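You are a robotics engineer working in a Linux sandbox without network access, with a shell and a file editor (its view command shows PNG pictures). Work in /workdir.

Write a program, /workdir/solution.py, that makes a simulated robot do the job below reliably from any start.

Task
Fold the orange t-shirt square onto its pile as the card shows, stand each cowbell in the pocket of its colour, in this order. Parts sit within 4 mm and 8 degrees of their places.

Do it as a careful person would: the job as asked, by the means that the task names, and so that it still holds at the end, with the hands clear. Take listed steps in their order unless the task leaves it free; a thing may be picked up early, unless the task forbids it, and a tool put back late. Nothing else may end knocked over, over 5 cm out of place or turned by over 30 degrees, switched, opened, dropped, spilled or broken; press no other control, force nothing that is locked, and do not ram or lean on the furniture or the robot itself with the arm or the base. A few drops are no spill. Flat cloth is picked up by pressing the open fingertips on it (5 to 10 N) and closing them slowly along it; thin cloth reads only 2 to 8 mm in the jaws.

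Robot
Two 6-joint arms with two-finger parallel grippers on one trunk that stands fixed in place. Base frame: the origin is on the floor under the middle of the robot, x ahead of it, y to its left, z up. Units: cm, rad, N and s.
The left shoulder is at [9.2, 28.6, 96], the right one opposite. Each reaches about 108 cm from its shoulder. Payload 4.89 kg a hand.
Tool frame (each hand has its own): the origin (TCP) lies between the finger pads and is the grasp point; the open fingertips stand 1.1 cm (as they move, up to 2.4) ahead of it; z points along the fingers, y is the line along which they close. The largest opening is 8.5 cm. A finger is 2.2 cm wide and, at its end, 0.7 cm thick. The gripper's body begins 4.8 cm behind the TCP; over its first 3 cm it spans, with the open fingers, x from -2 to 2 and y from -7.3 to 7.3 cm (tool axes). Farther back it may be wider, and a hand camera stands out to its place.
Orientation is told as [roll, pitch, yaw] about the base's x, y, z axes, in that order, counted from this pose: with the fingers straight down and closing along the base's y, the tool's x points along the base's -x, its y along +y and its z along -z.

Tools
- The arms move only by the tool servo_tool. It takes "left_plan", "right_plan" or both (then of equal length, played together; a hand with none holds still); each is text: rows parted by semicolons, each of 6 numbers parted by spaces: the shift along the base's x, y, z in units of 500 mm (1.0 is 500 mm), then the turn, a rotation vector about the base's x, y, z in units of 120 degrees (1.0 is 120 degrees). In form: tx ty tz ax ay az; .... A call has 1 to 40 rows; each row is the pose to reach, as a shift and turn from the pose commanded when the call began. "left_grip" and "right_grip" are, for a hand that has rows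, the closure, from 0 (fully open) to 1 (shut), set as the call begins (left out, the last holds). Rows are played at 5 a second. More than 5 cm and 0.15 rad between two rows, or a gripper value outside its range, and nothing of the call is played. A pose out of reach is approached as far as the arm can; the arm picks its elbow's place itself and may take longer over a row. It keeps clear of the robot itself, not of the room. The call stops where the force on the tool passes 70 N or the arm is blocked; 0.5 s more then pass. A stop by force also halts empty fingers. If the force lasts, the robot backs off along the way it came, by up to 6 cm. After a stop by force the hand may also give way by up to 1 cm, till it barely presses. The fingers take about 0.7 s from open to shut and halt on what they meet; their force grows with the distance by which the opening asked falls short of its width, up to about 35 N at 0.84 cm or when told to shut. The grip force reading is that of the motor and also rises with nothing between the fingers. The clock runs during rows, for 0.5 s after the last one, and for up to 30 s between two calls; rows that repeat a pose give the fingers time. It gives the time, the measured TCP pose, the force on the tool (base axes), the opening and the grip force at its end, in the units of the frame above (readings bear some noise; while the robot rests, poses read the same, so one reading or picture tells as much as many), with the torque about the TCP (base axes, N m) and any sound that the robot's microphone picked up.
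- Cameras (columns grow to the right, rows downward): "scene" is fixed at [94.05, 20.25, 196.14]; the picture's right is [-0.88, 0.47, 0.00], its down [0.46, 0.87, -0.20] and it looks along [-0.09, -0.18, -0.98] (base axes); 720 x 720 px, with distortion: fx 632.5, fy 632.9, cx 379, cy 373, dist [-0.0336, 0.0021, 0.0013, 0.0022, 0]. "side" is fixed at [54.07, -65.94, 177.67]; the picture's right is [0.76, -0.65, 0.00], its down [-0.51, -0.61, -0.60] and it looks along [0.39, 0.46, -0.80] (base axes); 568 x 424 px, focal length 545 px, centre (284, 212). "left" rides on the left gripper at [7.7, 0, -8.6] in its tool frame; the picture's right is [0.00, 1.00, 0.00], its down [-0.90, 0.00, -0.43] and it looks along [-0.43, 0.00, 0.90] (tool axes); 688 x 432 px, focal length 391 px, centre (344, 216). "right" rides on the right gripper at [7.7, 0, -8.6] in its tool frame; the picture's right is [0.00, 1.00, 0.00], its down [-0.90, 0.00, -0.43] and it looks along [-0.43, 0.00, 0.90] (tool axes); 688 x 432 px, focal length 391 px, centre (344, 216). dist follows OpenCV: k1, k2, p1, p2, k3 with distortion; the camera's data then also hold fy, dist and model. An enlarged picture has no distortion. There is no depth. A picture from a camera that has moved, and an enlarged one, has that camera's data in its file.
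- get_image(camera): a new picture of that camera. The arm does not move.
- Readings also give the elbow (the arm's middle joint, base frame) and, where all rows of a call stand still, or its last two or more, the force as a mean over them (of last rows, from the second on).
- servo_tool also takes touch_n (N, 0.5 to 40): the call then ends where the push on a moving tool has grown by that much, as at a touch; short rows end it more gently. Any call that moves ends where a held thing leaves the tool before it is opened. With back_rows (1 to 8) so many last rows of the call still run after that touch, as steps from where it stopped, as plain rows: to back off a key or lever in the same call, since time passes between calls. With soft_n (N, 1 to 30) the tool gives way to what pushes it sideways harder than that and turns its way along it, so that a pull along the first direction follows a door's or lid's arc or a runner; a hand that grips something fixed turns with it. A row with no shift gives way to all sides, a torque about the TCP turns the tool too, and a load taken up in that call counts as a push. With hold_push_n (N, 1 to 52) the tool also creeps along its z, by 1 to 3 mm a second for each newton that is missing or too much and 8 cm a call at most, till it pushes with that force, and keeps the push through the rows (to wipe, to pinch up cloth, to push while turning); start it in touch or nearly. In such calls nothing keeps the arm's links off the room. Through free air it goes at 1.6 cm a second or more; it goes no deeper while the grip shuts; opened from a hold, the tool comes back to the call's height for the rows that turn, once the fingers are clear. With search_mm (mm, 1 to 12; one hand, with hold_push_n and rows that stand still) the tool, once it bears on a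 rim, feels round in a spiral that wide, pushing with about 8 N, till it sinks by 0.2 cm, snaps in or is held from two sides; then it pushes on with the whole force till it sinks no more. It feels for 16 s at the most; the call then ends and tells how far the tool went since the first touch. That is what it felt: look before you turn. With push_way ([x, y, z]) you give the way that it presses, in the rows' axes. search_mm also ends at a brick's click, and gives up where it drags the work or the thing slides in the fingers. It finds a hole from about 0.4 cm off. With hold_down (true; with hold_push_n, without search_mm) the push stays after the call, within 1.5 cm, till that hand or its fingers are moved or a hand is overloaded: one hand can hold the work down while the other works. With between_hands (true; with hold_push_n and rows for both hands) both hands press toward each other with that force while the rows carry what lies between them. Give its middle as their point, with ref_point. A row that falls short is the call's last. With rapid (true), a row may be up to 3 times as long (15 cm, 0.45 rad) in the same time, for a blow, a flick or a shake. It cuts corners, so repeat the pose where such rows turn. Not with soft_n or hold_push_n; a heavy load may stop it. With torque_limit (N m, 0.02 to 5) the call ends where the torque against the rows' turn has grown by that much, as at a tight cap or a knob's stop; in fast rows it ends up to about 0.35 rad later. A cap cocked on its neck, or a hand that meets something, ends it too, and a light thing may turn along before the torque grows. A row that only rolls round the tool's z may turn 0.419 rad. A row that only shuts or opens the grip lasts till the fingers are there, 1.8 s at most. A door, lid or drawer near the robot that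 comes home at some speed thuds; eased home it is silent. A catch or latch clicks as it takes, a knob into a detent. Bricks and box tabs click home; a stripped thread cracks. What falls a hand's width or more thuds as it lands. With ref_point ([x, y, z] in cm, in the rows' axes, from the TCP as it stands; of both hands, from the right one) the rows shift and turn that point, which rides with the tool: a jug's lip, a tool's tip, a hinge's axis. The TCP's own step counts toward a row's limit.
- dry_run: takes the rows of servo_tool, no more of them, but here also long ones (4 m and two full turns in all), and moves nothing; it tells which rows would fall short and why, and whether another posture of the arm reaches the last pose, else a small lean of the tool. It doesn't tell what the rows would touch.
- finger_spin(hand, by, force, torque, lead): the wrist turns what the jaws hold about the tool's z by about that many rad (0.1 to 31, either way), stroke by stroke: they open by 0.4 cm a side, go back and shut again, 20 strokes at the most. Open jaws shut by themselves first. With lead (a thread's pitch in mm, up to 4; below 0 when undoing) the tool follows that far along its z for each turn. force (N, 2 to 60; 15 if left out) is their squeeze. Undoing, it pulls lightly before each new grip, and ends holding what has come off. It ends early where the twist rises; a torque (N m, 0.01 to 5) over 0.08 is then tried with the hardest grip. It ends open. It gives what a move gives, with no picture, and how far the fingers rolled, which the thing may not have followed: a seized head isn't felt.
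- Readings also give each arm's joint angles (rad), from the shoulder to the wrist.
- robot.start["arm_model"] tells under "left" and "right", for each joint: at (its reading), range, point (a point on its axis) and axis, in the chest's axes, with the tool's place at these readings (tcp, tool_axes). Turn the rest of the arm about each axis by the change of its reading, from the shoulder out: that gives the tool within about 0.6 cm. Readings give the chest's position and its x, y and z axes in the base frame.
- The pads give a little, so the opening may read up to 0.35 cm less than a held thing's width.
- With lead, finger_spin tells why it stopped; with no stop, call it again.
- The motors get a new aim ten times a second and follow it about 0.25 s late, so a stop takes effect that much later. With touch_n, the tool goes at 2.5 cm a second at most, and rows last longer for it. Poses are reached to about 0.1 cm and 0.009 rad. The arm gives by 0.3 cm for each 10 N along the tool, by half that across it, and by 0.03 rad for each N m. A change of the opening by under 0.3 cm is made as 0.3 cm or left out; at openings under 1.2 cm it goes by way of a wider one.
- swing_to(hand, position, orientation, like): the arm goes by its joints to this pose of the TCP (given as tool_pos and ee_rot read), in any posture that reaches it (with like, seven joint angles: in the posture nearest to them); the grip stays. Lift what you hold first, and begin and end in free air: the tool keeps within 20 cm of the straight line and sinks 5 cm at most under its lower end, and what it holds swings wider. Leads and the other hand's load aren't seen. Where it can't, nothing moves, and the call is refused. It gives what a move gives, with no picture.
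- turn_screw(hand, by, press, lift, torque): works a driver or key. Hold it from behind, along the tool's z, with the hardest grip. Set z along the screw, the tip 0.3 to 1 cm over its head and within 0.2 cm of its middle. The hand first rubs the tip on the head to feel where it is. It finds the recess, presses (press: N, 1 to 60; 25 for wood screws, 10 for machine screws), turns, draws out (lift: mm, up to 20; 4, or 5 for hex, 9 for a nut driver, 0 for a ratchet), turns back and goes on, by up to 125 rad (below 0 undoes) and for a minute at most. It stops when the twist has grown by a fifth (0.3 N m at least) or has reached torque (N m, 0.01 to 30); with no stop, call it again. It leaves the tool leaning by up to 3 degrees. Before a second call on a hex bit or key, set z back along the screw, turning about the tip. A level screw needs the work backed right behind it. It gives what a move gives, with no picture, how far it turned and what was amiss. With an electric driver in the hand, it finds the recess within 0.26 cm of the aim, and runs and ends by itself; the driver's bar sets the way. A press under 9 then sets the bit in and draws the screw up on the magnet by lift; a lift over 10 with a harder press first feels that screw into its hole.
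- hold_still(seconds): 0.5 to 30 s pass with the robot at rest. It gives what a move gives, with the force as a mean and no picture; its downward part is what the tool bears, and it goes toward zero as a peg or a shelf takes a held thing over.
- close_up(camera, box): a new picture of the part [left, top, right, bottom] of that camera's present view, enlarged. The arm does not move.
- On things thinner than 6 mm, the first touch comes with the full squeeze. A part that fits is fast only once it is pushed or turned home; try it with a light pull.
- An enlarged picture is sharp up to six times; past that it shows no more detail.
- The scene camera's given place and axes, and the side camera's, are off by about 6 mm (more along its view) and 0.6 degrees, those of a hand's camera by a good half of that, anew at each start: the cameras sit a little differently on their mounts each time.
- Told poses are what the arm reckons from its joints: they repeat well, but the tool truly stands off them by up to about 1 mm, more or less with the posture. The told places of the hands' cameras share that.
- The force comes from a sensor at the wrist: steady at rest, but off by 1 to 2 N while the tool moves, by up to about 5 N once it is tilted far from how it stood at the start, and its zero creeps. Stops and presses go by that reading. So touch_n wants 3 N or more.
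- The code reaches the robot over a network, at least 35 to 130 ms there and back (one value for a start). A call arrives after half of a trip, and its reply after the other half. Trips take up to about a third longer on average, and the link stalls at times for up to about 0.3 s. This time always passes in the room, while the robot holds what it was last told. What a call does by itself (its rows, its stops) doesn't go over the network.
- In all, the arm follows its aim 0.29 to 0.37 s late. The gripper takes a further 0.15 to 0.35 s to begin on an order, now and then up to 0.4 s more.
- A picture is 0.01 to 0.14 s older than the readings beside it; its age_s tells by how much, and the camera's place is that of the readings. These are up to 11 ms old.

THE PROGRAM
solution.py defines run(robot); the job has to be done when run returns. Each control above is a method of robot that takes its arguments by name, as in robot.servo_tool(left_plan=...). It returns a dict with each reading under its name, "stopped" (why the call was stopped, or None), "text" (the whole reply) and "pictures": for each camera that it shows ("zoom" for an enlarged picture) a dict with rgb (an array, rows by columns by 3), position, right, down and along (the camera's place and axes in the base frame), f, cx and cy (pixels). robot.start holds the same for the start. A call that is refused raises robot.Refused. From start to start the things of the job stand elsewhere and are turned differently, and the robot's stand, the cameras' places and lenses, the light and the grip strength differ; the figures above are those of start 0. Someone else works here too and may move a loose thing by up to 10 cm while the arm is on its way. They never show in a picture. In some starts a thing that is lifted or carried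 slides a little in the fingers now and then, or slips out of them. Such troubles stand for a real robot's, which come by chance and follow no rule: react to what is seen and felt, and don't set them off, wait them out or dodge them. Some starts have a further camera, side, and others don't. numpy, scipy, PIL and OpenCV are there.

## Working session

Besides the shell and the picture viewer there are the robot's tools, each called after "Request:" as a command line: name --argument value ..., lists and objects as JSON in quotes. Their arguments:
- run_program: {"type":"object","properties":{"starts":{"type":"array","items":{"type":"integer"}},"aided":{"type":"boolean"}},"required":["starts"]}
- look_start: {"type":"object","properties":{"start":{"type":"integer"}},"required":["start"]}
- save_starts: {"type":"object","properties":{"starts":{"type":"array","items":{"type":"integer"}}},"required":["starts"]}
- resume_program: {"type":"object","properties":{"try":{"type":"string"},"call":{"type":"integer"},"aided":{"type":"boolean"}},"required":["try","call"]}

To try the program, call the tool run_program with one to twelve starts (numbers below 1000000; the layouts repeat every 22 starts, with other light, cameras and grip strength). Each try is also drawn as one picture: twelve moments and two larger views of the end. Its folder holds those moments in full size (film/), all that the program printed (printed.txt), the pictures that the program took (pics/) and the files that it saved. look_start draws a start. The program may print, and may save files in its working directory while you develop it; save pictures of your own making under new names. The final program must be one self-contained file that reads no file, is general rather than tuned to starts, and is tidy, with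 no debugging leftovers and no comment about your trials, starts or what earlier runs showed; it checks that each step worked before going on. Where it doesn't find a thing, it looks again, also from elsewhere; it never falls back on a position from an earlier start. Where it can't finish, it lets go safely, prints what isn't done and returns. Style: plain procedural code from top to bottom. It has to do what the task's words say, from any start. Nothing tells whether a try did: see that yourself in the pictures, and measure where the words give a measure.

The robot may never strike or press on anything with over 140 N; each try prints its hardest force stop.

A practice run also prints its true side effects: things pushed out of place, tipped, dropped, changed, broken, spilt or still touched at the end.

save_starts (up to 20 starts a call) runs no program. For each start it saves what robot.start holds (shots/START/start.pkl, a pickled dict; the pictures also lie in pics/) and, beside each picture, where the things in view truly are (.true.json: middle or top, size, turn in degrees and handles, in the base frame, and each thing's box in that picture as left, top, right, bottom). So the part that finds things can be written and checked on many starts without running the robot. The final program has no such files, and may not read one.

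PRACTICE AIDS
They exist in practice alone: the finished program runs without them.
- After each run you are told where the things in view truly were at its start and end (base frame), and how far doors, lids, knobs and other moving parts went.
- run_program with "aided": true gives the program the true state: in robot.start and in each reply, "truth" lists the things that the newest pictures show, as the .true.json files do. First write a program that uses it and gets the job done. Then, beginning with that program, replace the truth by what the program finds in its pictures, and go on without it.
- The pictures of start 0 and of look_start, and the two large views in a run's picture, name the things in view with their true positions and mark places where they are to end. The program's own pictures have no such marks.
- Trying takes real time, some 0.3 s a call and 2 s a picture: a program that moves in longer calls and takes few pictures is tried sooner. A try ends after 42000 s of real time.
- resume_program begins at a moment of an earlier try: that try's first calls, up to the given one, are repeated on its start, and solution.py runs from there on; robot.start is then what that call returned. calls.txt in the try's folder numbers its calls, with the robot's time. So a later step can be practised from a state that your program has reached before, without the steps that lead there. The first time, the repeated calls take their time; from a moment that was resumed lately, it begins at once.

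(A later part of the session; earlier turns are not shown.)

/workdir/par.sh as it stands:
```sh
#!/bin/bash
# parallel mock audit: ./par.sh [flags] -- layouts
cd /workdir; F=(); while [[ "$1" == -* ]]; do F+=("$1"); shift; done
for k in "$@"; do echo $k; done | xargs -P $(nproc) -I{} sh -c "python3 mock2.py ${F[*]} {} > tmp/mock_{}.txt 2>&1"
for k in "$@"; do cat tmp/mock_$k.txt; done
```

View /workdir/tmp/a.jpg

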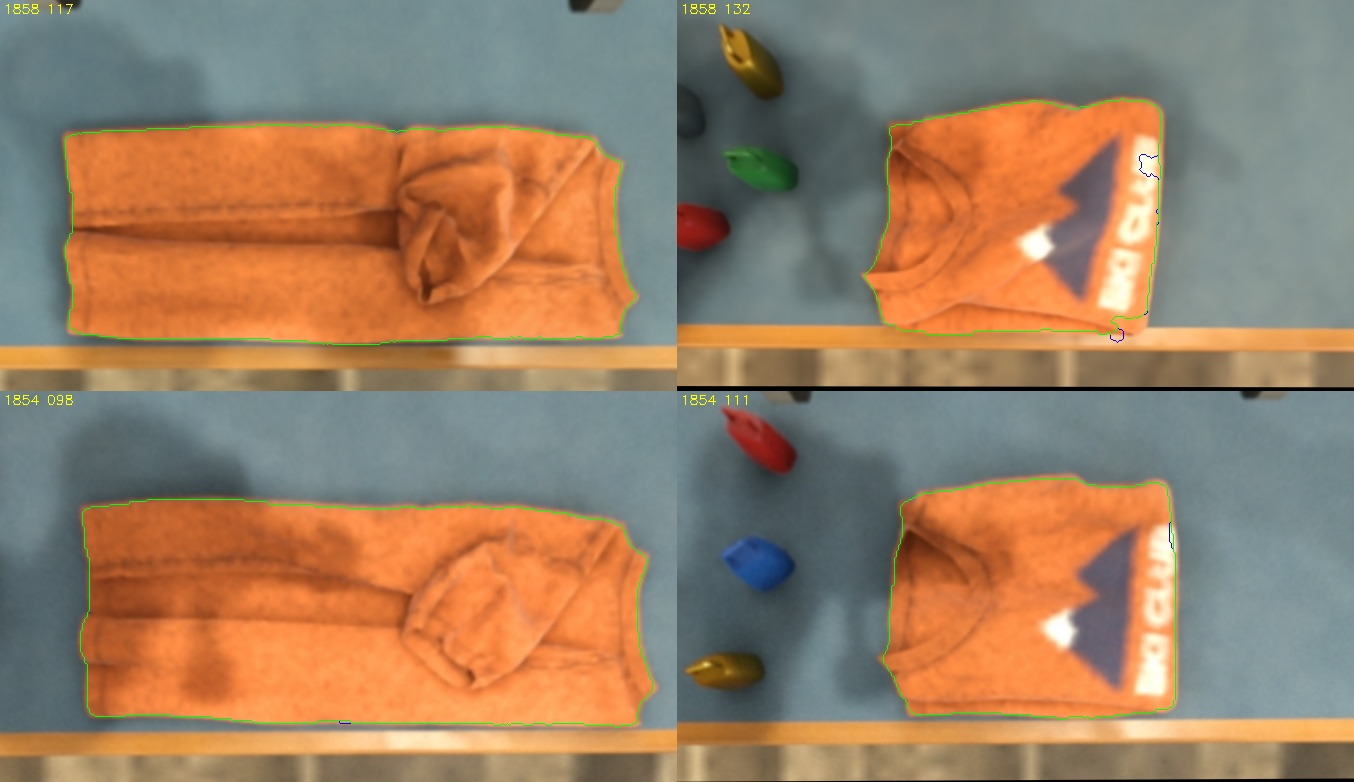

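```bash
cd /workdir && cat build.sh && ./build.sh final && wc -l solution.py && cat src/e_shirt.py
```

```text
#!/bin/bash
cd /workdir; CORE="src/a_base.py src/b_see.py src/c_find.py src/d_things.py src/e_shirt.py src/f_run.py"
if [ "$1" = final ]; then cat $CORE > solution.py; else cat $CORE src/z_dev.py src/x_log.py src/$1.py > solution.py; fi
python3 -m py_compile solution.py && wc -l solution.py
1973 solution.py
1973 solution.py


# ---------------------------------------------------------------- pinching cloth

def level_grips(hand, tips, turn):
    """Ways to get the fingertips to a place, the cheapest first: leaned so that both stay about level, swung round if need be."""
    level, outward = bearing(np.cross(turn[:, 1], UP)), bearing(tips - state["shoulder"][hand])
    ways = []
    for swing, lean, tilt in itertools.product(range(-75, 76, 15), range(-72, 73, 6), (0, 6)):
        option = leaning(tilt, outward) @ about_z(swing) @ leaning(lean, level) @ turn
        if lean_of(option) < 50 and reaches(hand, tips_at(tips, tips[2], option), 1.3):
            ways.append((abs(swing) + abs(lean) / 2 + 3 * tilt + max(0, lean_of(option) - max(25, lean_of(turn))), option))
    return sorted(ways, key=lambda way: way[0])[:40]


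def pinch_poses(grasps, widths):
    """The poses nearest to the wished-for grasps that the arms reach without meeting each other, or None."""
    choices = itertools.product(*(level_grips(hand, *grasp) for hand, grasp in grasps.items()))
    for choice in sorted(choices, key=lambda ways: sum(way[0] for way in ways)):
        poses = {hand: tips_at(tips, tips[2] + 0.011 * lean_of(turn), turn, widths[hand])
                 for (hand, (tips, _)), (_, turn) in zip(grasps.items(), choice)}
        if least_gap([poses, {hand: raised(pose, 11) for hand, pose in poses.items()}]) > 3.1:
            return poses
    return None


def pinch(grasps, widths):
    """Presses open fingertips on the cloth and shuts them; a weak grip on a thin hold is eased and shut anew.

    A grasp is the point on the cloth and the hand's turn.
    """
    widths = dict(zip(grasps, widths))
    poses = pinch_poses(grasps, widths)
    if poses is None:
        raise Trouble("the shirt lies out of reach")
    travel({hand: shifted(pose, UP * 6) for hand, pose in poses.items()}, widths, hold=2)
    free = {hand: push_up(hand) for hand in poses}
    move_through([{hand: shifted(pose, UP * 1.5) for hand, pose in poses.items()}, poses], step=3, hold=2)
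    for last in (False, False, False, True):
        lack = {hand: 7.0 - (push_up(hand) - free[hand]) for hand in poses}
        poses = {hand: shifted(pose, -UP * 0.03 * lack[hand]) for hand, pose in poses.items()}
        if last or max(lack.values()) < 5.5:
            break
        move_through([poses], hold=2)
    play({hand: [backed(pose, (tips_ahead(0) - tips_ahead(widths[hand])) * share) for share in (0.25, 0.5, 0.75, 1)]
          for hand, pose in poses.items()}, dict.fromkeys(poses, 0.0))
    if max(opening(hand) for hand in poses) > 0.9:
        set_fingers(dict.fromkeys(poses, 0.0))
    for _ in range(2):
        weak = [hand for hand in poses if opening(hand) < 0.25 and state["reply"][hand + "_finger_force"] < 12]
        if weak:
            set_fingers({hand: opening(hand) + 0.45 for hand in weak})
            set_fingers(dict.fromkeys(weak, 0.0))
    if holds_cloth(poses):
        state["way back"] = [{hand: shifted(state["aim"][hand], UP) for hand in poses}]
        return True
    let_go(poses)
    return False


def holds_cloth(hands):
    return min(opening(hand) for hand in hands) >= 0.1


def let_go(hands, width=3.0):
    """Opens the fingers a little and draws them off the cloth."""
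    play({hand: [shifted(state["aim"][hand], UP * 0.06 * row) for row in (1, 2, 3)] for hand in hands}, dict.fromkeys(hands, width))
    move_through([{hand: shifted(backed(state["aim"][hand], 4), UP * rise) for hand in hands} for rise in (2, 8)])


def draw_cloth(stations, step, hold=1):
    """Carries the held cloth through stations. If it is lost before it is all but laid down, the hands take the rest back and let go."""
    hands = list(stations[0])
    if move_through(stations, step=step, hold=hold) and holds_cloth(hands):
        state["way back"] = stations[::-1] + state["way back"]
        return True
    passed = np.argmin([sum(np.linalg.norm(station[hand][0] - state["aim"][hand][0]) for hand in hands) for station in stations])
    if passed > len(stations) / 2 and all(tips_of(pose)[2] < 12 for station in stations[passed:] for pose in station.values()):
        move_through(stations[-1:], step=step)
        return True
    move_through(stations[:passed][::-1] + state["way back"], step=step)
    let_go(hands)
    return False


def fold_over(ends, flips, step=3.0, flatness=0.5):
    """Carries the held cloth in an arch to these points and lets go. The hands tip over with it, as far as they have room."""
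    def arch(hand, flip):
        start, turn = tips_of(state["aim"][hand]), state["aim"][hand][1]
        way = ends[hand] - start
        while flip > 0 and lean_of(leaning(flip, bearing(-way)) @ turn) > 48:
            flip -= 3
        return [tips_at(start + way * share, start[2] + way[2] * share + 0.3 * (1 - share)
                        + 0.35 * np.linalg.norm(way) * abs(np.sin(np.pi * share)) ** flatness, leaning(flip * share, bearing(-way)) @ turn)
                for share in (0.04, 0.12, 0.25, 0.5, 0.75, 0.88, 0.96, 1.0)]

    options = [[dict(zip(ends, pair)) for pair in zip(*map(arch, ends, np.multiply(flips, shares)))]
               for shares in ((1, 1), (1, 0.5), (0.5, 1), (1, 0), (0, 1), (0, 0))]
    if not draw_cloth(max(options, key=lambda stations: min(4.0, least_gap(stations[3:]))), step):
        return False
    let_go(ends)
    return True


def press_and_slide(place, shift, height, force):
    """Presses one hand's open fingertips on cloth of about this height and slides it along the table."""
    for lean, hand in itertools.product(range(0, 52, 3), HANDS[::-1]):
        outward = bearing(place + shift / 2 - state["shoulder"][hand][:2])
        start, turn = place - 2 * heading(outward), grip_turn(outward, lean)
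        if all(reaches(hand, tips_at(end, height, turn, OPEN)) for end in (start, start + shift)):
            break
    else:
        raise Trouble("the cloth lies out of reach")
    travel({hand: tips_at(start, height + 3, turn, OPEN)}, {hand: OPEN})
    if not move(hand, [tips_at(start, 0, turn, OPEN)], step=0.5, touch_n=6):
        here = state["aim"][hand]
        slid = shifted(here, np.append(shift + 0.4 * unit(shift), 0))
        move(hand, [here] * 6 + [slid], step=1.8, hold=1, hold_push_n=force, push_way=[0, 0, -1])
    move(hand, [shifted(state["aim"][hand], UP * 8)], step=2)


# ---------------------------------------------------------------- the folding frame
# The shirt is folded in a frame of its own, given as origin and axes: x runs in from the table's edge, and y along
# that edge from the shirt's middle toward its hem. The frame is a mirrored one where the hem lies to the right.

def hands_in(frame):
    """The hand on the hem's side and the hand on the collar's side."""
    return HANDS if np.linalg.det(frame[1]) > 0 else HANDS[::-1]


def table_point(frame, x, y, height=0.0):
    return frame[0] + frame[1] @ (x, y, height)


def placed(frame, pair):
    """A pair of poses in a folding frame, that on the hem's side first, as the hands' poses in the table's frame."""
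    return {hand: (table_point(frame, *position), frame[1] @ turn * (1, np.linalg.det(frame[1]), 1))
            for hand, (position, turn) in zip(hands_in(frame), pair)}


def turned(yaw, forward=0.0, left=0.0):
    """Fingers closing across the bearing yaw, leaned to the left and then away from the table's edge."""
    return leaning(forward, 0) @ leaning(left, 90) @ grip_turn(yaw)


def look_at_shirt(frame, middle, half, height, distance=50):
    """The shirt's outline in a frame; it is sought from higher up and by the other hand if need be."""
    middle = table_point(frame, *middle)[:2]
    hand = nearer_hand(middle)
    for hand, more in ((hand, 0), (hand, 8), (HANDS[hand == "left"], 4)):
        outline = shirt_outline(look(middle, distance + more, 12, bearing(frame[1][:, 0]), hand), middle, half + 2 * more, height)
        if outline is not None:
            return (outline - frame[0][:2]) @ frame[1][:2, :2]
    raise Trouble("the shirt cannot be found")


def check_size(outline, least, most, stage):
    size = np.ptp(outline, axis=0)
    if np.any(size < least) or np.any(size > most):
        raise Trouble("the shirt has not come to lie " + stage)


def edge_line(outline, axis, sign, low, high):
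    """The straight line along one side of an outline, as its coordinate on an axis by the other coordinate."""
    marks = np.arange(low, high, 0.5)
    near = np.abs(outline[:, 1 - axis] - marks[:, None]) < 0.3
    kept = near.any(1)
    if kept.sum() < 6:
        raise Trouble("the shirt doesn't lie as it should")
    values = sign * np.where(near, sign * outline[:, axis], -np.inf).max(1)
    for _ in range(3):
        line = np.poly1d(np.polyfit(marks[kept], values[kept], 1))
        misses = np.abs(values - line(marks))
        kept = misses < max(0.3, np.percentile(misses[kept], 85))
    return line


def extreme(outline, toward):
    """The middle of the part of an outline that lies farthest toward a bearing."""
    ahead = outline @ heading(toward)
    return outline[ahead > ahead.max() - 0.4].mean(0)


# ---------------------------------------------------------------- folding

def see_heap():
    """The outline of the loose shirt, seen from right above it."""
    for _ in range(3):
        middle = state["heap"].mean(0)
        heap = shirt_outline(look(middle, 38, 8, hand="right"), middle, 25, 0.8)
        if heap is None:
            survey_cloth()
            continue
        state["heap"] = heap
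        if np.linalg.norm(heap.mean(0) - middle) < 6:
            return heap
    raise Trouble("the shirt cannot be found")


def spread_shirt(frame, handy):
    """Lifts the heap by a sleeve and the other shoulder, and draws it over the table's edge so that it lies open.

    A heap that lies beyond an arm's reach is first slid to the handy place.
    """
    def both(x, height, half, forward, inward=10):
        return placed(frame, [tips_at((x, side * half), height, turned(-90 * side, forward, -inward * side)) for side in (1, -1)])

    axis = None
    for _ in range(5):
        heap = see_heap()
        axis = heap_axis(heap) if axis is None else axis
        sleeve, shoulder = heap_ends(heap, axis)
        across = bearing(shoulder - sleeve)
        grasps = {"left": ((*sleeve, 0.1) + about_z(across) @ (2.2, -2.1, 0), grip_turn(across - 3.5, 15)),
                  "right": ((*shoulder, 0.15) + about_z(across) @ (-1.3, 1.0, 0), grip_turn(across + 138.5, 15))}
        if pinch_poses(grasps, dict.fromkeys(HANDS, 5.0)) is None:
            shift = handy - heap.mean(0)
            press_and_slide(heap.mean(0), shift, 5.0, 8)
            state["heap"] = heap + shift
        elif pinch(grasps, (5.0, 5.0)) and draw_cloth([
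                {hand: shifted(state["aim"][hand], UP * 18) for hand in HANDS}, both(8, 34, 22, 0, 20), both(-6, 32, 22, 0), both(-5, 24, 22, 0),
                both(12, 16, 22, 0), both(29, 11, 22, 20), both(29, 8, 21, 25), both(22, 1, 20, 25)], 4.2, 0):
            let_go(HANDS, 3.5)
            del state["heap"]
            return
    raise Trouble("the shirt cannot be picked up")


def lay_face_down(frame, front):
    """Lifts the shirt by one side, lays it face down along the table's edge and folds that side in, at x = front."""
    def held(pair):
        """A hand whose wrist would roll too far on the way holds the cloth the other way round."""
        return {hand: (position, turn @ about_z(180 * (abs(wrap(bearing(-frame[1][:, 1]) - bearing(frame[0] - state["shoulder"][hand]))) > 135)))
                for hand, (position, turn) in placed(frame, pair).items()}

    def both(beyond, height, forward):
        """Both hands at this height; at beyond = 0 the crease lies in its place."""
        return held([tips_at((front + beyond - flap, 1 + half * side), height, turned(-90, forward)) for flap, side in zip(flaps, (1, -1))])

    for attempt in range(3):
        outline = look_at_shirt(frame, (18, 0), 30, 0.4)
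        check_size(outline, (22, 38), (46, 54), "spread out")
        out = (outline[:, 1].max() + outline[:, 1].min()) / 2 + 13.8
        hem = extreme(outline[outline[:, 0] < outline[:, 0].min() + 9], 135) + (1.4 + 0.3 * attempt, -0.7 - 0.3 * attempt)
        shoulder = np.array([edge_line(outline, 0, 1, out - 3, out + 2)(out) - 1.8 - 0.4 * attempt, out])
        flaps, half = (5.7, 4.3), 19.5
        if not pinch(held([((*hem, 0.05), grip_turn(0, 33)), ((*shoulder, -0.05), grip_turn(0, 12))]), (3.5, 4.5)):
            continue
        stations = [{hand: shifted(state["aim"][hand], UP * 10) for hand in HANDS}]
        for share, height, spread in ((0.25, 23, 15), (0.6, 36, 16.5), (1.0, 44, 17)):
            middle = (hem + shoulder) / 2 * (1 - share) + np.array([18, 1]) * share
            apart, turn = spread * heading(180 - 90 * share), grip_turn(-90 * share)
            stations.append(held([tips_at(middle + apart, height, leaning(25 * (1 - share), 0) @ turn),
                                  tips_at(middle - apart, height, leaning(20 * (1 - share), 45) @ turn)]))
        if not draw_cloth(stations + [both(15.6, 44, 0), both(37.6, 43, 55)], 4.1, 2):
            continue
        half += np.clip((4.0 - tension()) / 8, -1.3, 0.4)
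        stations = [both(*station) for station in ((37.6, 43, 55), (38.6, 34.5, 55), (21.6, 17, 45), (4, 4, 45), (0, 1.3, 45))]
        ends = [table_point(frame, front + flaps[0], half - 0.3, 1.3), table_point(frame, front + flaps[1], 1 - half, 1.3)]
        if draw_cloth(stations, 4.1, 0) and fold_over(dict(zip(hands_in(frame), ends)), (85, 85), 2.0):
            return
    raise Trouble("the spread shirt cannot be picked up")


def fold_far_side(frame, front):
    """Folds the far side and its sleeve in, by the hem's corner and the sleeve's tip.

    The strip is made narrower than the pile, because the cloth springs open a little as it is handled.
    """
    for attempt in range(3):
        outline = look_at_shirt(frame, (front + 13.5, 0), 30, 0.4)
        check_size(outline, (23, 39), (40, 51), "face down with one side folded in")
        collar, hem = outline[:, 1].min(), outline[:, 1].max()
        near = edge_line(outline, 0, -1, collar + 9, hem - 3)
        side = edge_line(outline, 0, 1, hem - 14, hem - 4.5)(hem - 2.5)
        hem = edge_line(outline, 1, 1, side - 13, side - 1.5)
        inset = 0.75 + 0.4 * attempt
        corner, tip = np.array([side - inset, hem(side - 1) - 1.3]), extreme(outline, 0) - (inset, 0)
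        grasps = placed(frame, [((*corner, 0.0), grip_turn(-90)), ((*tip, -0.05), grip_turn(90))])
        if not pinch(grasps, (3.5, 3.5)):
            continue
        ends = {}
        for hand, place, width in zip(grasps, (corner, tip), FOLDED[1] - (2.2, 1.9)):
            closing = frame[1][:, :2].T @ state["aim"][hand][1][:, 1]
            held = place - 1.75 * closing * np.sign(closing[0]) - (0.5 * abs(closing[1]), 0)
            x = 2 * (near(held[1]) + width) - held[0]
            ends[hand] = table_point(frame, x, held[1] + (place is corner) * (hem(x) - hem(side - 1)) / 2, 1.4)
        if fold_over(ends, (45, 45)):
            return
    raise Trouble("the shirt's far side cannot be picked up")


def fold_in_half(frame):
    """Brings collar and hem together with the collar on top, which turns the print up."""
    def strain(pair):
        """How badly the way to the hem suits the arms when the hands take the collar's corners in this order."""
        stations = [placed(frame, [tips_at((x, y + shift), 0, turn) for (x, y, _), turn in pair]) for shift in (0, 20, 40)]
        return max(extra_lean(hand, station[hand]) for station in stations for hand in HANDS) + 8 * max(0, 4 - least_gap(stations))

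    for attempt in range(4):
        outline = look_at_shirt(frame, (13, 0), 28, 0.6, 46)
        check_size(outline, (14, 39), (24, 51), "in a strip")
        collar, hem = outline[:, 1].min(), outline[:, 1].max()
        near, far = edge_line(outline, 0, -1, collar + 9, hem - 3), edge_line(outline, 0, 1, collar + 16, hem - 3)
        middle, width = (near + far) / 2, 4.2 + 0.3 * attempt
        corners = [((x, outline[np.abs(outline[:, 0] - x) < 1.1, 1].min() - 0.7 + width / 2, 0.1), leaning(7, 90) @ grip_turn(0, lean))
                   for x, lean in ((far(collar + 3) - 1.9, 8), (near(collar + 3) + 2.6 + 0.3 * attempt, 38))]
        pair = min(corners, corners[::-1], key=strain)
        if not pinch(placed(frame, pair), (width, width)):
            continue
        ends = {}
        for hand, ((x, y, _), _) in zip(hands_in(frame), pair):
            end = hem + 1.6 - 0.3 * np.linalg.det(frame[1]) - (y + width / 2 - collar)
            ends[hand] = table_point(frame, x + middle(end) - middle(y), end, 2.4)
        if fold_over(ends, (42, 42), flatness=0.8):
            return
    raise Trouble("the shirt's collar cannot be picked up")


# ---------------------------------------------------------------- onto the pile

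def find_pile():
    for distance in (42, 54):
        middle = state["pile"][0]
        pile = pile_rectangle(look(middle, distance, 8, hand="right"), middle, PILE_HEIGHT)
        if pile is not None:
            state["pile"] = pile
            if np.linalg.norm(pile[0] - middle) < 5:
                return
    if pile is None:
        raise Trouble("the pile cannot be found")


def fetch_pile(goal):
    for _ in range(3):
        if np.linalg.norm(goal - state["pile"][0]) < 1.5:
            return
        press_and_slide(state["pile"][0], goal - state["pile"][0], PILE_HEIGHT, 18)
        state["pile"] = goal, *state["pile"][1:]
        find_pile()
    if np.linalg.norm(goal - state["pile"][0]) > 4.0:
        raise Trouble("the pile does not slide to where it should")


def push_stroke(goal):
    """A hand and its poses for pushing the pile toward a goal, by the side that suits best, or None if none can be reached.

    The fingertips skim the table, so that they don't ride up on the pile's soft edge. As the collar end is
    not pushed, a way that slants far toward the fold is met by turning the pile a little.
    """
    middle, yaw, half = state["pile"]
    way = (goal - middle) / (1 + np.linalg.norm(goal - middle) // 33)
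    for side in sorted((0, 90, -90), key=lambda side: abs(wrap(bearing(way) - yaw - side)) + 30 * (side == 0))[:2]:
        inward, (depth, breadth) = yaw + side, half[::-1] if side else half
        inward += side / 90 * np.clip(side / 90 * wrap(bearing(way) - inward) - 24, 0, 12)
        slant = np.clip(wrap(bearing(way) - inward), -34, 34)
        shift = way @ heading(inward + slant) * heading(inward + slant)
        aside = np.clip(depth * np.tan(np.radians(slant)), 6 - breadth, breadth - 6)
        contact = middle - (depth + 1.2) * heading(inward) - aside * heading(inward + 90)
        places = [contact - 4.3 * heading(inward), contact, contact + shift, contact + shift - 3 * heading(inward)]
        for swing, lean, hand in itertools.product((0, 5), (28, 34, 40, 45), HANDS[::-1]):
            turn = leaning(swing, bearing(contact - state["shoulder"][hand][:2])) @ grip_turn(inward, lean)
            poses = [tips_at(place, 0.1 + 0.018 * lean + 0.08 * swing, turn, OPEN) for place in places]
            if way @ heading(inward) > 1.0 and all(reaches(hand, pose, 0.8) for pose in poses):
                return hand, poses
    return None


def push_pile_back(goal):
    """Pushes the pile by the side of its lowest shirt, so that the loose one on top rides along undisturbed."""
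    for _ in range(6):
        stroke = push_stroke(goal)
        if stroke is None or np.linalg.norm(goal - state["pile"][0]) < 1.4:
            break
        hand, poses = stroke
        travel({hand: shifted(poses[0], UP * 3)}, {hand: OPEN})
        move(hand, poses, step=1.3)
        state["pile"] = state["pile"][0] + (poses[2][0] - poses[1][0])[:2], *state["pile"][1:]
        state["pile"] = rectangle_of(stack_outline(), state["pile"][1])[0], *state["pile"][1:]
    if np.linalg.norm(goal - state["pile"][0]) > 4.5:
        print("Not done: the pile is not back in its place.")


def holding(grips, lying, ahead, height, tip_over):
    """Both hands with the folded shirt. The grips are places and turns in the frame of a shirt that lies so."""
    middle, yaw = lying[:2]
    return {hand: tips_at(middle + about_z(yaw)[:2, :2] @ (place + (ahead, 0)), height, leaning(tip_over, yaw) @ about_z(yaw) @ turn)
            for hand, (place, turn) in grips.items()}


def way_to_pile(grips, packet, pile):
    """The stations that take the folded shirt up by its fold and round, and those that lay it on the pile, open end first."""
    length = packet[2][0] - np.mean([place[0] for place, _ in grips.values()])
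    clear, beyond, tip_over = PILE_HEIGHT + length + 2.5, length + 3.5, 40
    lift = [holding(grips, packet, *station) for station in ((0, 3, 5), (2, 10, 0), (4, clear, 0))]
    for share in (0.25, 0.5, 0.75, 1.0):
        lying = packet[0] + (pile[0] - packet[0]) * share, packet[1] + wrap(pile[1] - packet[1]) * share
        lift.append(holding(grips, lying, 4 + (beyond - 4) * share ** 2, clear, tip_over * share ** 2))
    lay = [holding(grips, pile, ahead, PILE_HEIGHT + height, tip_over) for ahead, height in (
        (beyond, length), (beyond - 2, length - 3), (0.5 * length + 1, 0.5 * length - 0.5), (2.5, 3.2), (-1.3, 1.9))]
    return lift, lay


def choose_grips(places, packet, pile):
    """The strain on the arms, and the grips at these places on the fold, for the hands' leans that suit the way best."""
    def stations(grips):
        lift, lay = way_to_pile(grips, packet, pile)
        return [holding(grips, packet, -2, 0.3, 8), *lift[2::2], lay[-1], {hand: backed(pose, 4) for hand, pose in lay[-1].items()}]

    def strain(hand, grip):
        poses = [station[hand] for station in stations({hand: grip})]
        rolls = np.array([posture(hand, pose)[1] for pose in poses])
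        twisted = np.abs(rolls).max() > 160 or np.abs(np.diff(rolls)).max() > 120
        return 99 * twisted + sum(max(0, 1.5 - posture(hand, pose)[0]) for pose in poses) + lean_of(grip[1]) / 40

    options = []
    for hand, place in places.items():
        grips = [(place, leaning(lean, -90 * SIDE[hand]) @ grip_turn(yaw)) for lean in (-10, 0, 12, 24, 36) for yaw in (90, -90)]
        options.append([(strain(hand, grip), grip) for grip in grips])
    best = (np.inf,)
    for (left_strain, left), (right_strain, right) in sorted(itertools.product(*options), key=lambda pair: pair[0][0] + pair[1][0]):
        if left_strain + right_strain < best[0]:
            grips = {"left": left, "right": right}
            best = min(best, (left_strain + right_strain + 4 * max(0, 4.2 - least_gap(stations(grips))), grips), key=lambda way: way[0])
    return best


def pile_berth(packet):
    """The place to which the pile is slid, clear of the folded shirt, for both hands to reach it."""
    home, yaw, half = state["pile"]
    room = packet[0] - 2 * heading(packet[1]), packet[1], packet[2] + (3.2, 2.0)
    nearest = np.array([max(packet[0][0] - 17, -1.5 - box(np.zeros(2), yaw, half, 0)[:, 0].min()), home[1]])
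    while to_rectangle(slab(nearest + (0, 0.5), yaw, half, 0)[:, :2], *room).min() > 0 and nearest[1] < packet[0][1]:
        nearest += (0, 0.5)
    places = {hand: np.array([3.3 - packet[2][0], (packet[2][1] - 2.2) * side]) for hand, side in SIDE.items()}
    berths = np.linspace(nearest, home, 9)
    strains = np.array([choose_grips(places, packet, (berth, yaw))[0] for berth in berths])
    return berths[strains < strains.min() + 0.4][-1]


def see_packet(middle, yaw):
    """Notes the folded shirt's rectangle, and returns its outline in that: x points to the collar."""
    outline = look_at_shirt((np.zeros(3), np.eye(3)), middle, 20, 1.0, 42)
    middle, yaw, _ = state["packet"] = rectangle_of(outline, yaw)
    outline = (outline - middle) @ about_z(yaw)[:2, :2]
    check_size(outline, FOLDED - 4, FOLDED + 6, "folded in half")
    return outline


def lift_onto_pile(frame):
    """Pinches the folded shirt at both ends of its fold, lifts it so that it hangs, and lays it on the pile.

    The side that was folded in first opens a little as it hangs, so it is aimed to lie a little inside the pile's edge.
    """
    middle, yaw, _ = state["pile"]
    target = middle + (0.1 - 0.3 * np.linalg.det(frame[1])) * heading(yaw + 90), yaw
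    for attempt in range(3):
        outline = see_packet(*state["packet"][:2])
        packet, depth = state["packet"], 3.3 + 0.5 * attempt
        fold = edge_line(outline, 0, -1, 3 - packet[2][1], packet[2][1] - 3)
        places = {}
        for hand, side in SIDE.items():
            across = edge_line(outline, 1, side, fold(0) + 2, fold(0) + 9)(fold(0) + 3) - 2.2 * side
            places[hand] = np.array([fold(across) + depth, across])
        grips, width = choose_grips(places, packet, target)[1], depth + 0.8
        if pinch({hand: (tips_of(pose), pose[1]) for hand, pose in holding(grips, packet, -width / 2, 0.15, 10).items()}, (width, width)):
            lift, lay = way_to_pile(grips, packet, target)
            if draw_cloth(lift, 2.6, 3) and draw_cloth(lay, 1.6):
                let_go(HANDS)
                del state["packet"]
                return
    raise Trouble("the folded shirt cannot be lifted onto its pile")


def stack_outline():
    """The outline of the pile with the shirt on it."""
    middle = state["pile"][0]
    for distance in (42, 54):
        view = plan_view(look(middle, distance, 8, hand="right"), middle, 30, PILE_HEIGHT + 0.5, 5)
        parts = blobs(opened(cloth_mask(view), 7), 200 * 25)
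        if parts:
            return outline_of(view, parts[0])
    raise Trouble("the pile cannot be found")


def overhang():
    """How far the shirt stands out beyond the pile's sides or collar end, the place where it does, and the bearing inward from there."""
    middle, yaw, half = state["pile"]
    outline = stack_outline()
    out, outward = max((((outline - middle) @ heading(yaw + turn)).max() - edge, yaw + turn)
                       for turn, edge in ((90, half[1]), (-90, half[1]), (0, half[0] + 0.7)))
    return out, extreme(outline, outward), outward + 180


def square_up():
    """Nudges in, with shut fingers, what stands out over the pile. Returns how far the shirt still stands out."""
    for last in (False, False, False, True):
        out, place, inward = overhang()
        if last or out < 1.5:
            return out
        along = (place - state["pile"][0]) @ heading(inward + 90)
        place = place - (along - np.clip(along, -7.5, 7.5)) * heading(inward + 90)
        ways = [(hand, [tips_at(place + ahead * heading(inward), PILE_HEIGHT - 0.9, grip_turn(inward + turn)) for ahead in (-3.0, out - 1.5, -2.5)])
                for hand in HANDS for turn in (0, 180)]
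        hand, poses = min(ways, key=lambda way: extra_lean(way[0], way[1][0]) + awkwardness(way[0], way[1][0]))
        travel({hand: shifted(poses[0], UP * 5)}, {hand: 0.0})
        move(hand, poses, step=0.8)


def put_on_pile(frame):
    """Fetches the pile to where both hands reach it, lays the folded shirt on it and pushes it back."""
    see_packet(table_point(frame, 12, 10)[:2], bearing(frame[1][:, 1]))
    find_pile()
    home = state["pile"][0]
    fetch_pile(pile_berth(state["packet"]))
    lift_onto_pile(frame)
    out = square_up()
    push_pile_back(home)
    if out > 2.5:
        print("Not done well: the shirt stands out over its pile by %.1f cm." % out)
```

```bash
cd /workdir && ./build.sh x_full && timeout 500 ./par.sh $(seq 0 21) | cut -c1-150; ./build.sh final; mkdir -p old/src_031 && cp src/*.py old/src_031/ && cp solution.py old/solution_031.py
```

```text
2125 solution.py
== 0 sim 398 s, 340 calls, cpu 14: line -59.5 m1 front 2.6 s2.5 go re board Pl15/r15 X0/0 Pl32/r12 X12/4 X0/0 X2/0 Pl0/r0>9,0 X0/0 Pl38/r10>7,0 X0/0 P
== 1 sim 426 s, 362 calls, cpu 16: line -52.8 m1 front 2.6 s1.7 re gr bl board Pl15/r15 X0/0 Pl32/r12 X0/0 X0/7 X0/0 Pl0/r0 X0/0 Pl38/r10>7,0 X0/0 PIL
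== 2 sim 409 s, 340 calls, cpu 16: line -47.9 m1 front 2.6 s2.5 go si board Pl15/r15 X0/0 Pl32/r12 X10/4 X0/0 X0/0 Pl0/r0>9,0 X0/0 Pl38/r10>7,0 X0/0 P
== 3 sim 500 s, 405 calls, cpu 19: line -34.1 m-1 front 2.6 s2.1 go si re bl board Pl15/r15>27,-30 X0/4 Pr32/l12 X0/10 X0/0 X0/0 Pr0/l0 X0/0 Pr38/l10>
== 4 sim 428 s, 351 calls, cpu 16: line -53.0 m1 front 1.6 s9.3 gr bl board Pl15/r15 X0/0 Pl32/r12>24,15 X20/16 X0/0 X10/0 Pl0>17,0/r0>29,-30 X0/0 Pl3
== 5 sim 332 s, 278 calls, cpu 12: line -58.3 m1 front 2.6 s0.1 si re Pl15/r15 X0/0 Pl32/r12 X0/0 X0/0 X0/0 Pl0/r0 X0/0 Pl10>7,0/r38 X0/0 GRIPS strain
== 6 sim 373 s, 318 calls, cpu 16: line -52.4 m1 front 2.6 s0.1 re bl board Pl15/r15 X0/0 Pl32/r12 X0/0 X0/0 X0/0 Pl0/r0 X0/0 Pl10/r38>44,0 X0/0 GRIPS
== 7 sim 397 s, 340 calls, cpu 18: line -52.5 m1 front 2.6 s1.5 re bl board Pl15/r15 X0/0 Pl32/r12 X2/0 X0/0 X0/0 Pl0/r0 X0/0 Pl38/r10>7,0 X0/0 PILE[-
== 8 sim 435 s, 358 calls, cpu 18: line -46.3 m1 front 2.6 s1.4 go re board Pl15/r15 X0/0 Pl32/r12 X0/0 X0/4 X0/0 Pl0/r0 X0/0 Pl38/r10>7,0 X0/0 PILE[-
== 9 sim 471 s, 386 calls, cpu 19: line -53.9 m1 front 1.8 s6.8 go re gr bl board Pl15/r15 X0/0 Pl32/r12>24,0 X18/12 X0/0 X10/0 Pl0>12,0/r0>23,-30 X0/
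== 10 sim 483 s, 384 calls, cpu 19: line -41.8 m1 front 2.6 s1.7 go si re gr board Pl15>21,0/r15 X2/0 Pl32/r12 X0/0 X0/6 X0/0 Pl0/r0 X0/0 Pl38/r10>7,0
== 11 sim 415 s, 340 calls, cpu 15: line -53.9 m1 front 2.6 s1.7 re bl board Pl15/r15 X0/0 Pl32/r12 X0/0 X0/7 X0/0 Pl0/r0 X0/0 Pl38/r10>7,0 X0/0 PILE[
== 12 sim 430 s, 342 calls, cpu 15: line -43.5 m1 front 2.6 s1.7 re board Pl15/r15 X0/0 Pl32/r12 X0/0 X0/7 X0/0 Pl0/r0 X0/0 Pl38/r10>7,0 X0/0 PILE[-9.
== 13 sim 495 s, 407 calls, cpu 18: line -41.2 m-1 front 2.6 s2.1 go re gr bl board Pl15/r15>10,0 X0/6 Pr32/l12 X0/2 X0/0 X0/0 Pr0/l0 X0/0 Pr38/l10>7,
      139 move_through:273<draw_cloth:1442<w:48<spread_shirt:1588 ['left trunk 32']
== 14 sim 530 s, 443 calls, cpu 25: line -47.0 m-1 front -1.4 s9.0 go si re gr bl board HEAP[-8. 15.] Pl15/r15>32,-29 X20/26 Pr32/l12 X0/38 X20/4 X2/2
== 15 sim 372 s, 318 calls, cpu 13: line -54.4 m1 front 2.6 s1.7 re board Pl15/r15 X0/0 Pl32/r12 X2/0 X0/7 X0/0 Pl0/r0 X0/0 Pl38/r10>7,0 X0/0 PILE[-5.
== 16 sim 562 s, 456 calls, cpu 25: line 44.0 m1 front 0.6 s4.2 go si re gr bl board HEAP[20. 41.] Pl15/r15 X2/0 Pl32/r12 X20/0 X0/0 X6/0 Pl0>9,0/r0 X
== 17 sim 528 s, 404 calls, cpu 21: line -33.9 m-1 front 2.3 s3.2 go si re gr bl board Pl15>27,0/r15>17,0 X0/4 Pr32/l12 X0/14 X0/0 X0/0 Pr0>12,0/l0 X0
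      209 move_through:273<press_and_slide:1483<w:48<fetch_pile:1706 ['right low -2.4']
      211 move_through:273<press_and_slide:1486<w:48<fetch_pile:1706 ['right low -2.4']
      213 move_through:273<press_and_slide:1487<w:48<fetch_pile:1706 ['right low -0.4']
== 18 sim 405 s, 340 calls, cpu 17: line -49.7 m1 front 2.6 s1.8 re gr board Pl15/r15 X2/0 Pl32/r12 X8/0 X0/0 X0/0 Pl0/r0 X0/0 Pl38/r10>7,0 X0/0 PILE[
== 19 sim 421 s, 342 calls, cpu 19: line -43.8 m1 front 1.7 s7.0 re bl board Pl15/r15 X0/0 Pl32/r12>24,0 X20/12 X0/0 X10/0 Pl0>17,0/r0>23,-30 X0/0 Pl3
== 20 sim 443 s, 362 calls, cpu 17: line -47.0 m1 front 2.6 s2.4 go si bl board Pl15/r15 X0/0 Pl32/r12>18,0 X10/4 X0/0 X0/0 Pl0/r0>9,0 X0/0 Pl38/r10>7
== 21 sim 421 s, 340 calls, cpu 16: line -50.9 m1 front 2.6 s1.9 go gr board Pl15/r15 X0/0 Pl32/r12 X8/0 X0/0 X0/0 Pl0/r0 X0/0 Pl38/r10>7,0 X0/0 PILE[
1973 solution.py
```

```bash
cd /workdir && cat src/f_run.py && sed -n 1,40p src/a_base.py
```

```text
# ---------------------------------------------------------------- the job

def folding_frame(origin, inward):
    """The frame at a point of the table's edge. The hem goes to the side that the robot faces."""
    mirror = -1 if wrap(bearing(state["axes"][0]) - inward) < -20 else 1
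    return np.array([*origin, 0.0]), about_z(inward) * (1, mirror, 1)


def shoulders_in(frame):
    return [(state["shoulder"][hand] - frame[0]) @ frame[1][:, :2] for hand in hands_in(frame)]


def folding_strain(frame):
    """How far the shirt's corners lie beyond the arms' reach in a frame."""
    def beyond(shoulder, x, y, gain=0):
        """How far a place lies out of reach for a hand that gains so much by leaning along x."""
        return max(0.0, np.hypot(max(0, abs(x - shoulder[0]) - gain), y - shoulder[1]) - 91)

    hem, neck = shoulders_in(frame)
    collar = min(beyond(hem, 18, -21, 3) + beyond(neck, 4, 18, 12) + beyond(hem, 18, 18, 3),
                 1 + beyond(hem, 4, -21, 12) + beyond(neck, 18, 18, 7) + beyond(neck, 18, -21, 3))
    return beyond(neck, 27, 17, 9) + beyond(hem, 27, 21) / 2 + beyond(neck, 35, -9) / 3 + collar + abs(hem[1] + neck[1]) / 40


def likely_berth(frame):
    """About where the pile will be fetched to."""
    x, y, _ = table_point(frame, 11, 11)
    return np.array([max(15, x - 17), y - 27 - 3 * frame[1][1, 1]])


def choose_workplace():
    """The best folding frame, at the table's front edge or else at its left end, and the crease's distance from that edge."""
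    def cost(frame):
        """Besides the folding: the left arm's stretch to the fetched pile, and the room left for the board."""
        corners = box(likely_berth(frame), state["pile"][1], (12, 7), 0)[:2, :2]
        stretch = np.linalg.norm(corners - state["shoulder"]["left"][:2], axis=1).max()
        return folding_strain(frame) + max(0.0, stretch - 105) + max(0.0, frame[0][1] + 54) / 3 - frame[0][0] / 6

    frames = [folding_frame((0, y), 0) for y in np.arange(box(*state["pile"], 0)[:, 1].max() + 28, -29, 0.5)]
    frame = min(frames + [folding_frame((x, 0), -90) for x in range(36, 45)], key=cost)
    return frame, np.interp(min(x for x, _ in shoulders_in(frame)), (-79, -61, -59), (-1.5, 1.8, 2.6))


def lane(start, end, half_width):
    """The area that a thing sweeps when it is slid."""
    return (start + end) / 2, bearing(end - start), np.array([np.linalg.norm(end - start) / 2 + 12, half_width])


def fold_shirt():
    frame, front = choose_workplace()
    inward, handy = bearing(frame[1][:, 0]), np.array([max(12, frame[0][0] - 10), min(-24, frame[0][1] - 4)])
    clear_areas([(table_point(frame, 14, 0)[:2], inward, np.array([24, 25.5])),
                 lane(state["heap"].mean(0), handy, 14), lane(state["pile"][0], likely_berth(frame), 16)])
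    spread_shirt((frame[0], about_z(inward)), handy)
    lay_face_down(frame, front)
    fold_far_side(frame, front)
    fold_in_half(frame)
    put_on_pile(frame)


def begin(robot):
    state.clear()
    state.update(robot=robot, reply=robot.start, tint={}, mount={}, bells={}, seated=set(), astray=set(),
                 carries=dict.fromkeys(COLOURS, 0))


def run(robot):
    begin(robot)
    steps = [("finding the things", first_survey), ("folding the shirt onto its pile", fold_shirt),
             ("putting the board back", put_board_back), ("standing the cowbells in their pockets", seat_bells)]
    try:
        while steps:
            steps[0][1]()
            del steps[0]
    except Exception as trouble:
        print("Stopped, because %s. Not done: %s." % (trouble, "; ".join(name for name, _ in steps)))
    try:
        shut = [hand for hand in HANDS if opening(hand) < 2.5]
        if shut:
            let_go(shut)
        travel({})
    except (Trouble, robot.Refused) as trouble:
        print("The arms are not back at rest, because %s." % trouble)
"""Folds the orange t-shirt onto its pile, then stands each cowbell in its pocket.

All places are in the table's frame, in cm: the origin is the front left corner of
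the top, x runs away from the robot, y to the left (so the table lies at y < 0) and
z up. Angles are in degrees. A pose is a pair of TCP position and rotation matrix.
"""
import itertools

import cv2
import numpy as np
from scipy.spatial.transform import Rotation

HANDS = ("left", "right")
SIDE = {"left": 1.0, "right": -1.0}
UP = np.array([0.0, 0.0, 1.0])
FINGERS_DOWN = np.diag([-1.0, 1.0, -1.0])
CAMERA_MOUNT = np.array([7.7, 0.0, -8.6])
OPEN = 8.5
TRAVEL_HEIGHT = 17.0
LEAST_REACH = 30.0
# Balls that cover the gripper's body, its fingers and the camera: x, y, z in the tool's frame, and radius.
GRIPPER_BALLS = np.array([(0, 4.7, -5.5, 2.6), (0, -4.7, -5.5, 2.6), (0, 3, 0, 1.8), (0, -3, 0, 1.8), (7.7, 0, -9.5, 2.8)])

TABLE_TOP = 74.0
TABLE_DEPTH, TABLE_WIDTH, TABLE_RIM = 68.0, 123.0, 1.8
BOARD_HALF = np.array([3.32, 13.5])
POCKET_PITCH, POCKET_FLOOR, POCKET_RIM = 5.4, 1.8, 2.4
FOLDED = np.array([22.0, 18.0])
PILE_HEIGHT = 4.1
MOST_CARRIES = 10
COLOURS = ("gold", "silver", "red", "green", "blue")

# Colours as (log red/green, log blue/green), counted from those of the table top.
CHROMA = {"gold": (0.45, -1.25), "silver": (0.20, -0.15), "red": (1.40, -0.27), "green": (-0.55, -0.70),
          "blue": (-0.38, 0.48), "cloth": (0.82, -0.70), "wood": (0.52, -0.58)}

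# What the program knows: the robot, its last reply, the table's frame, the commanded
# poses, each camera's corrections and the places of the things.
state = {}
```

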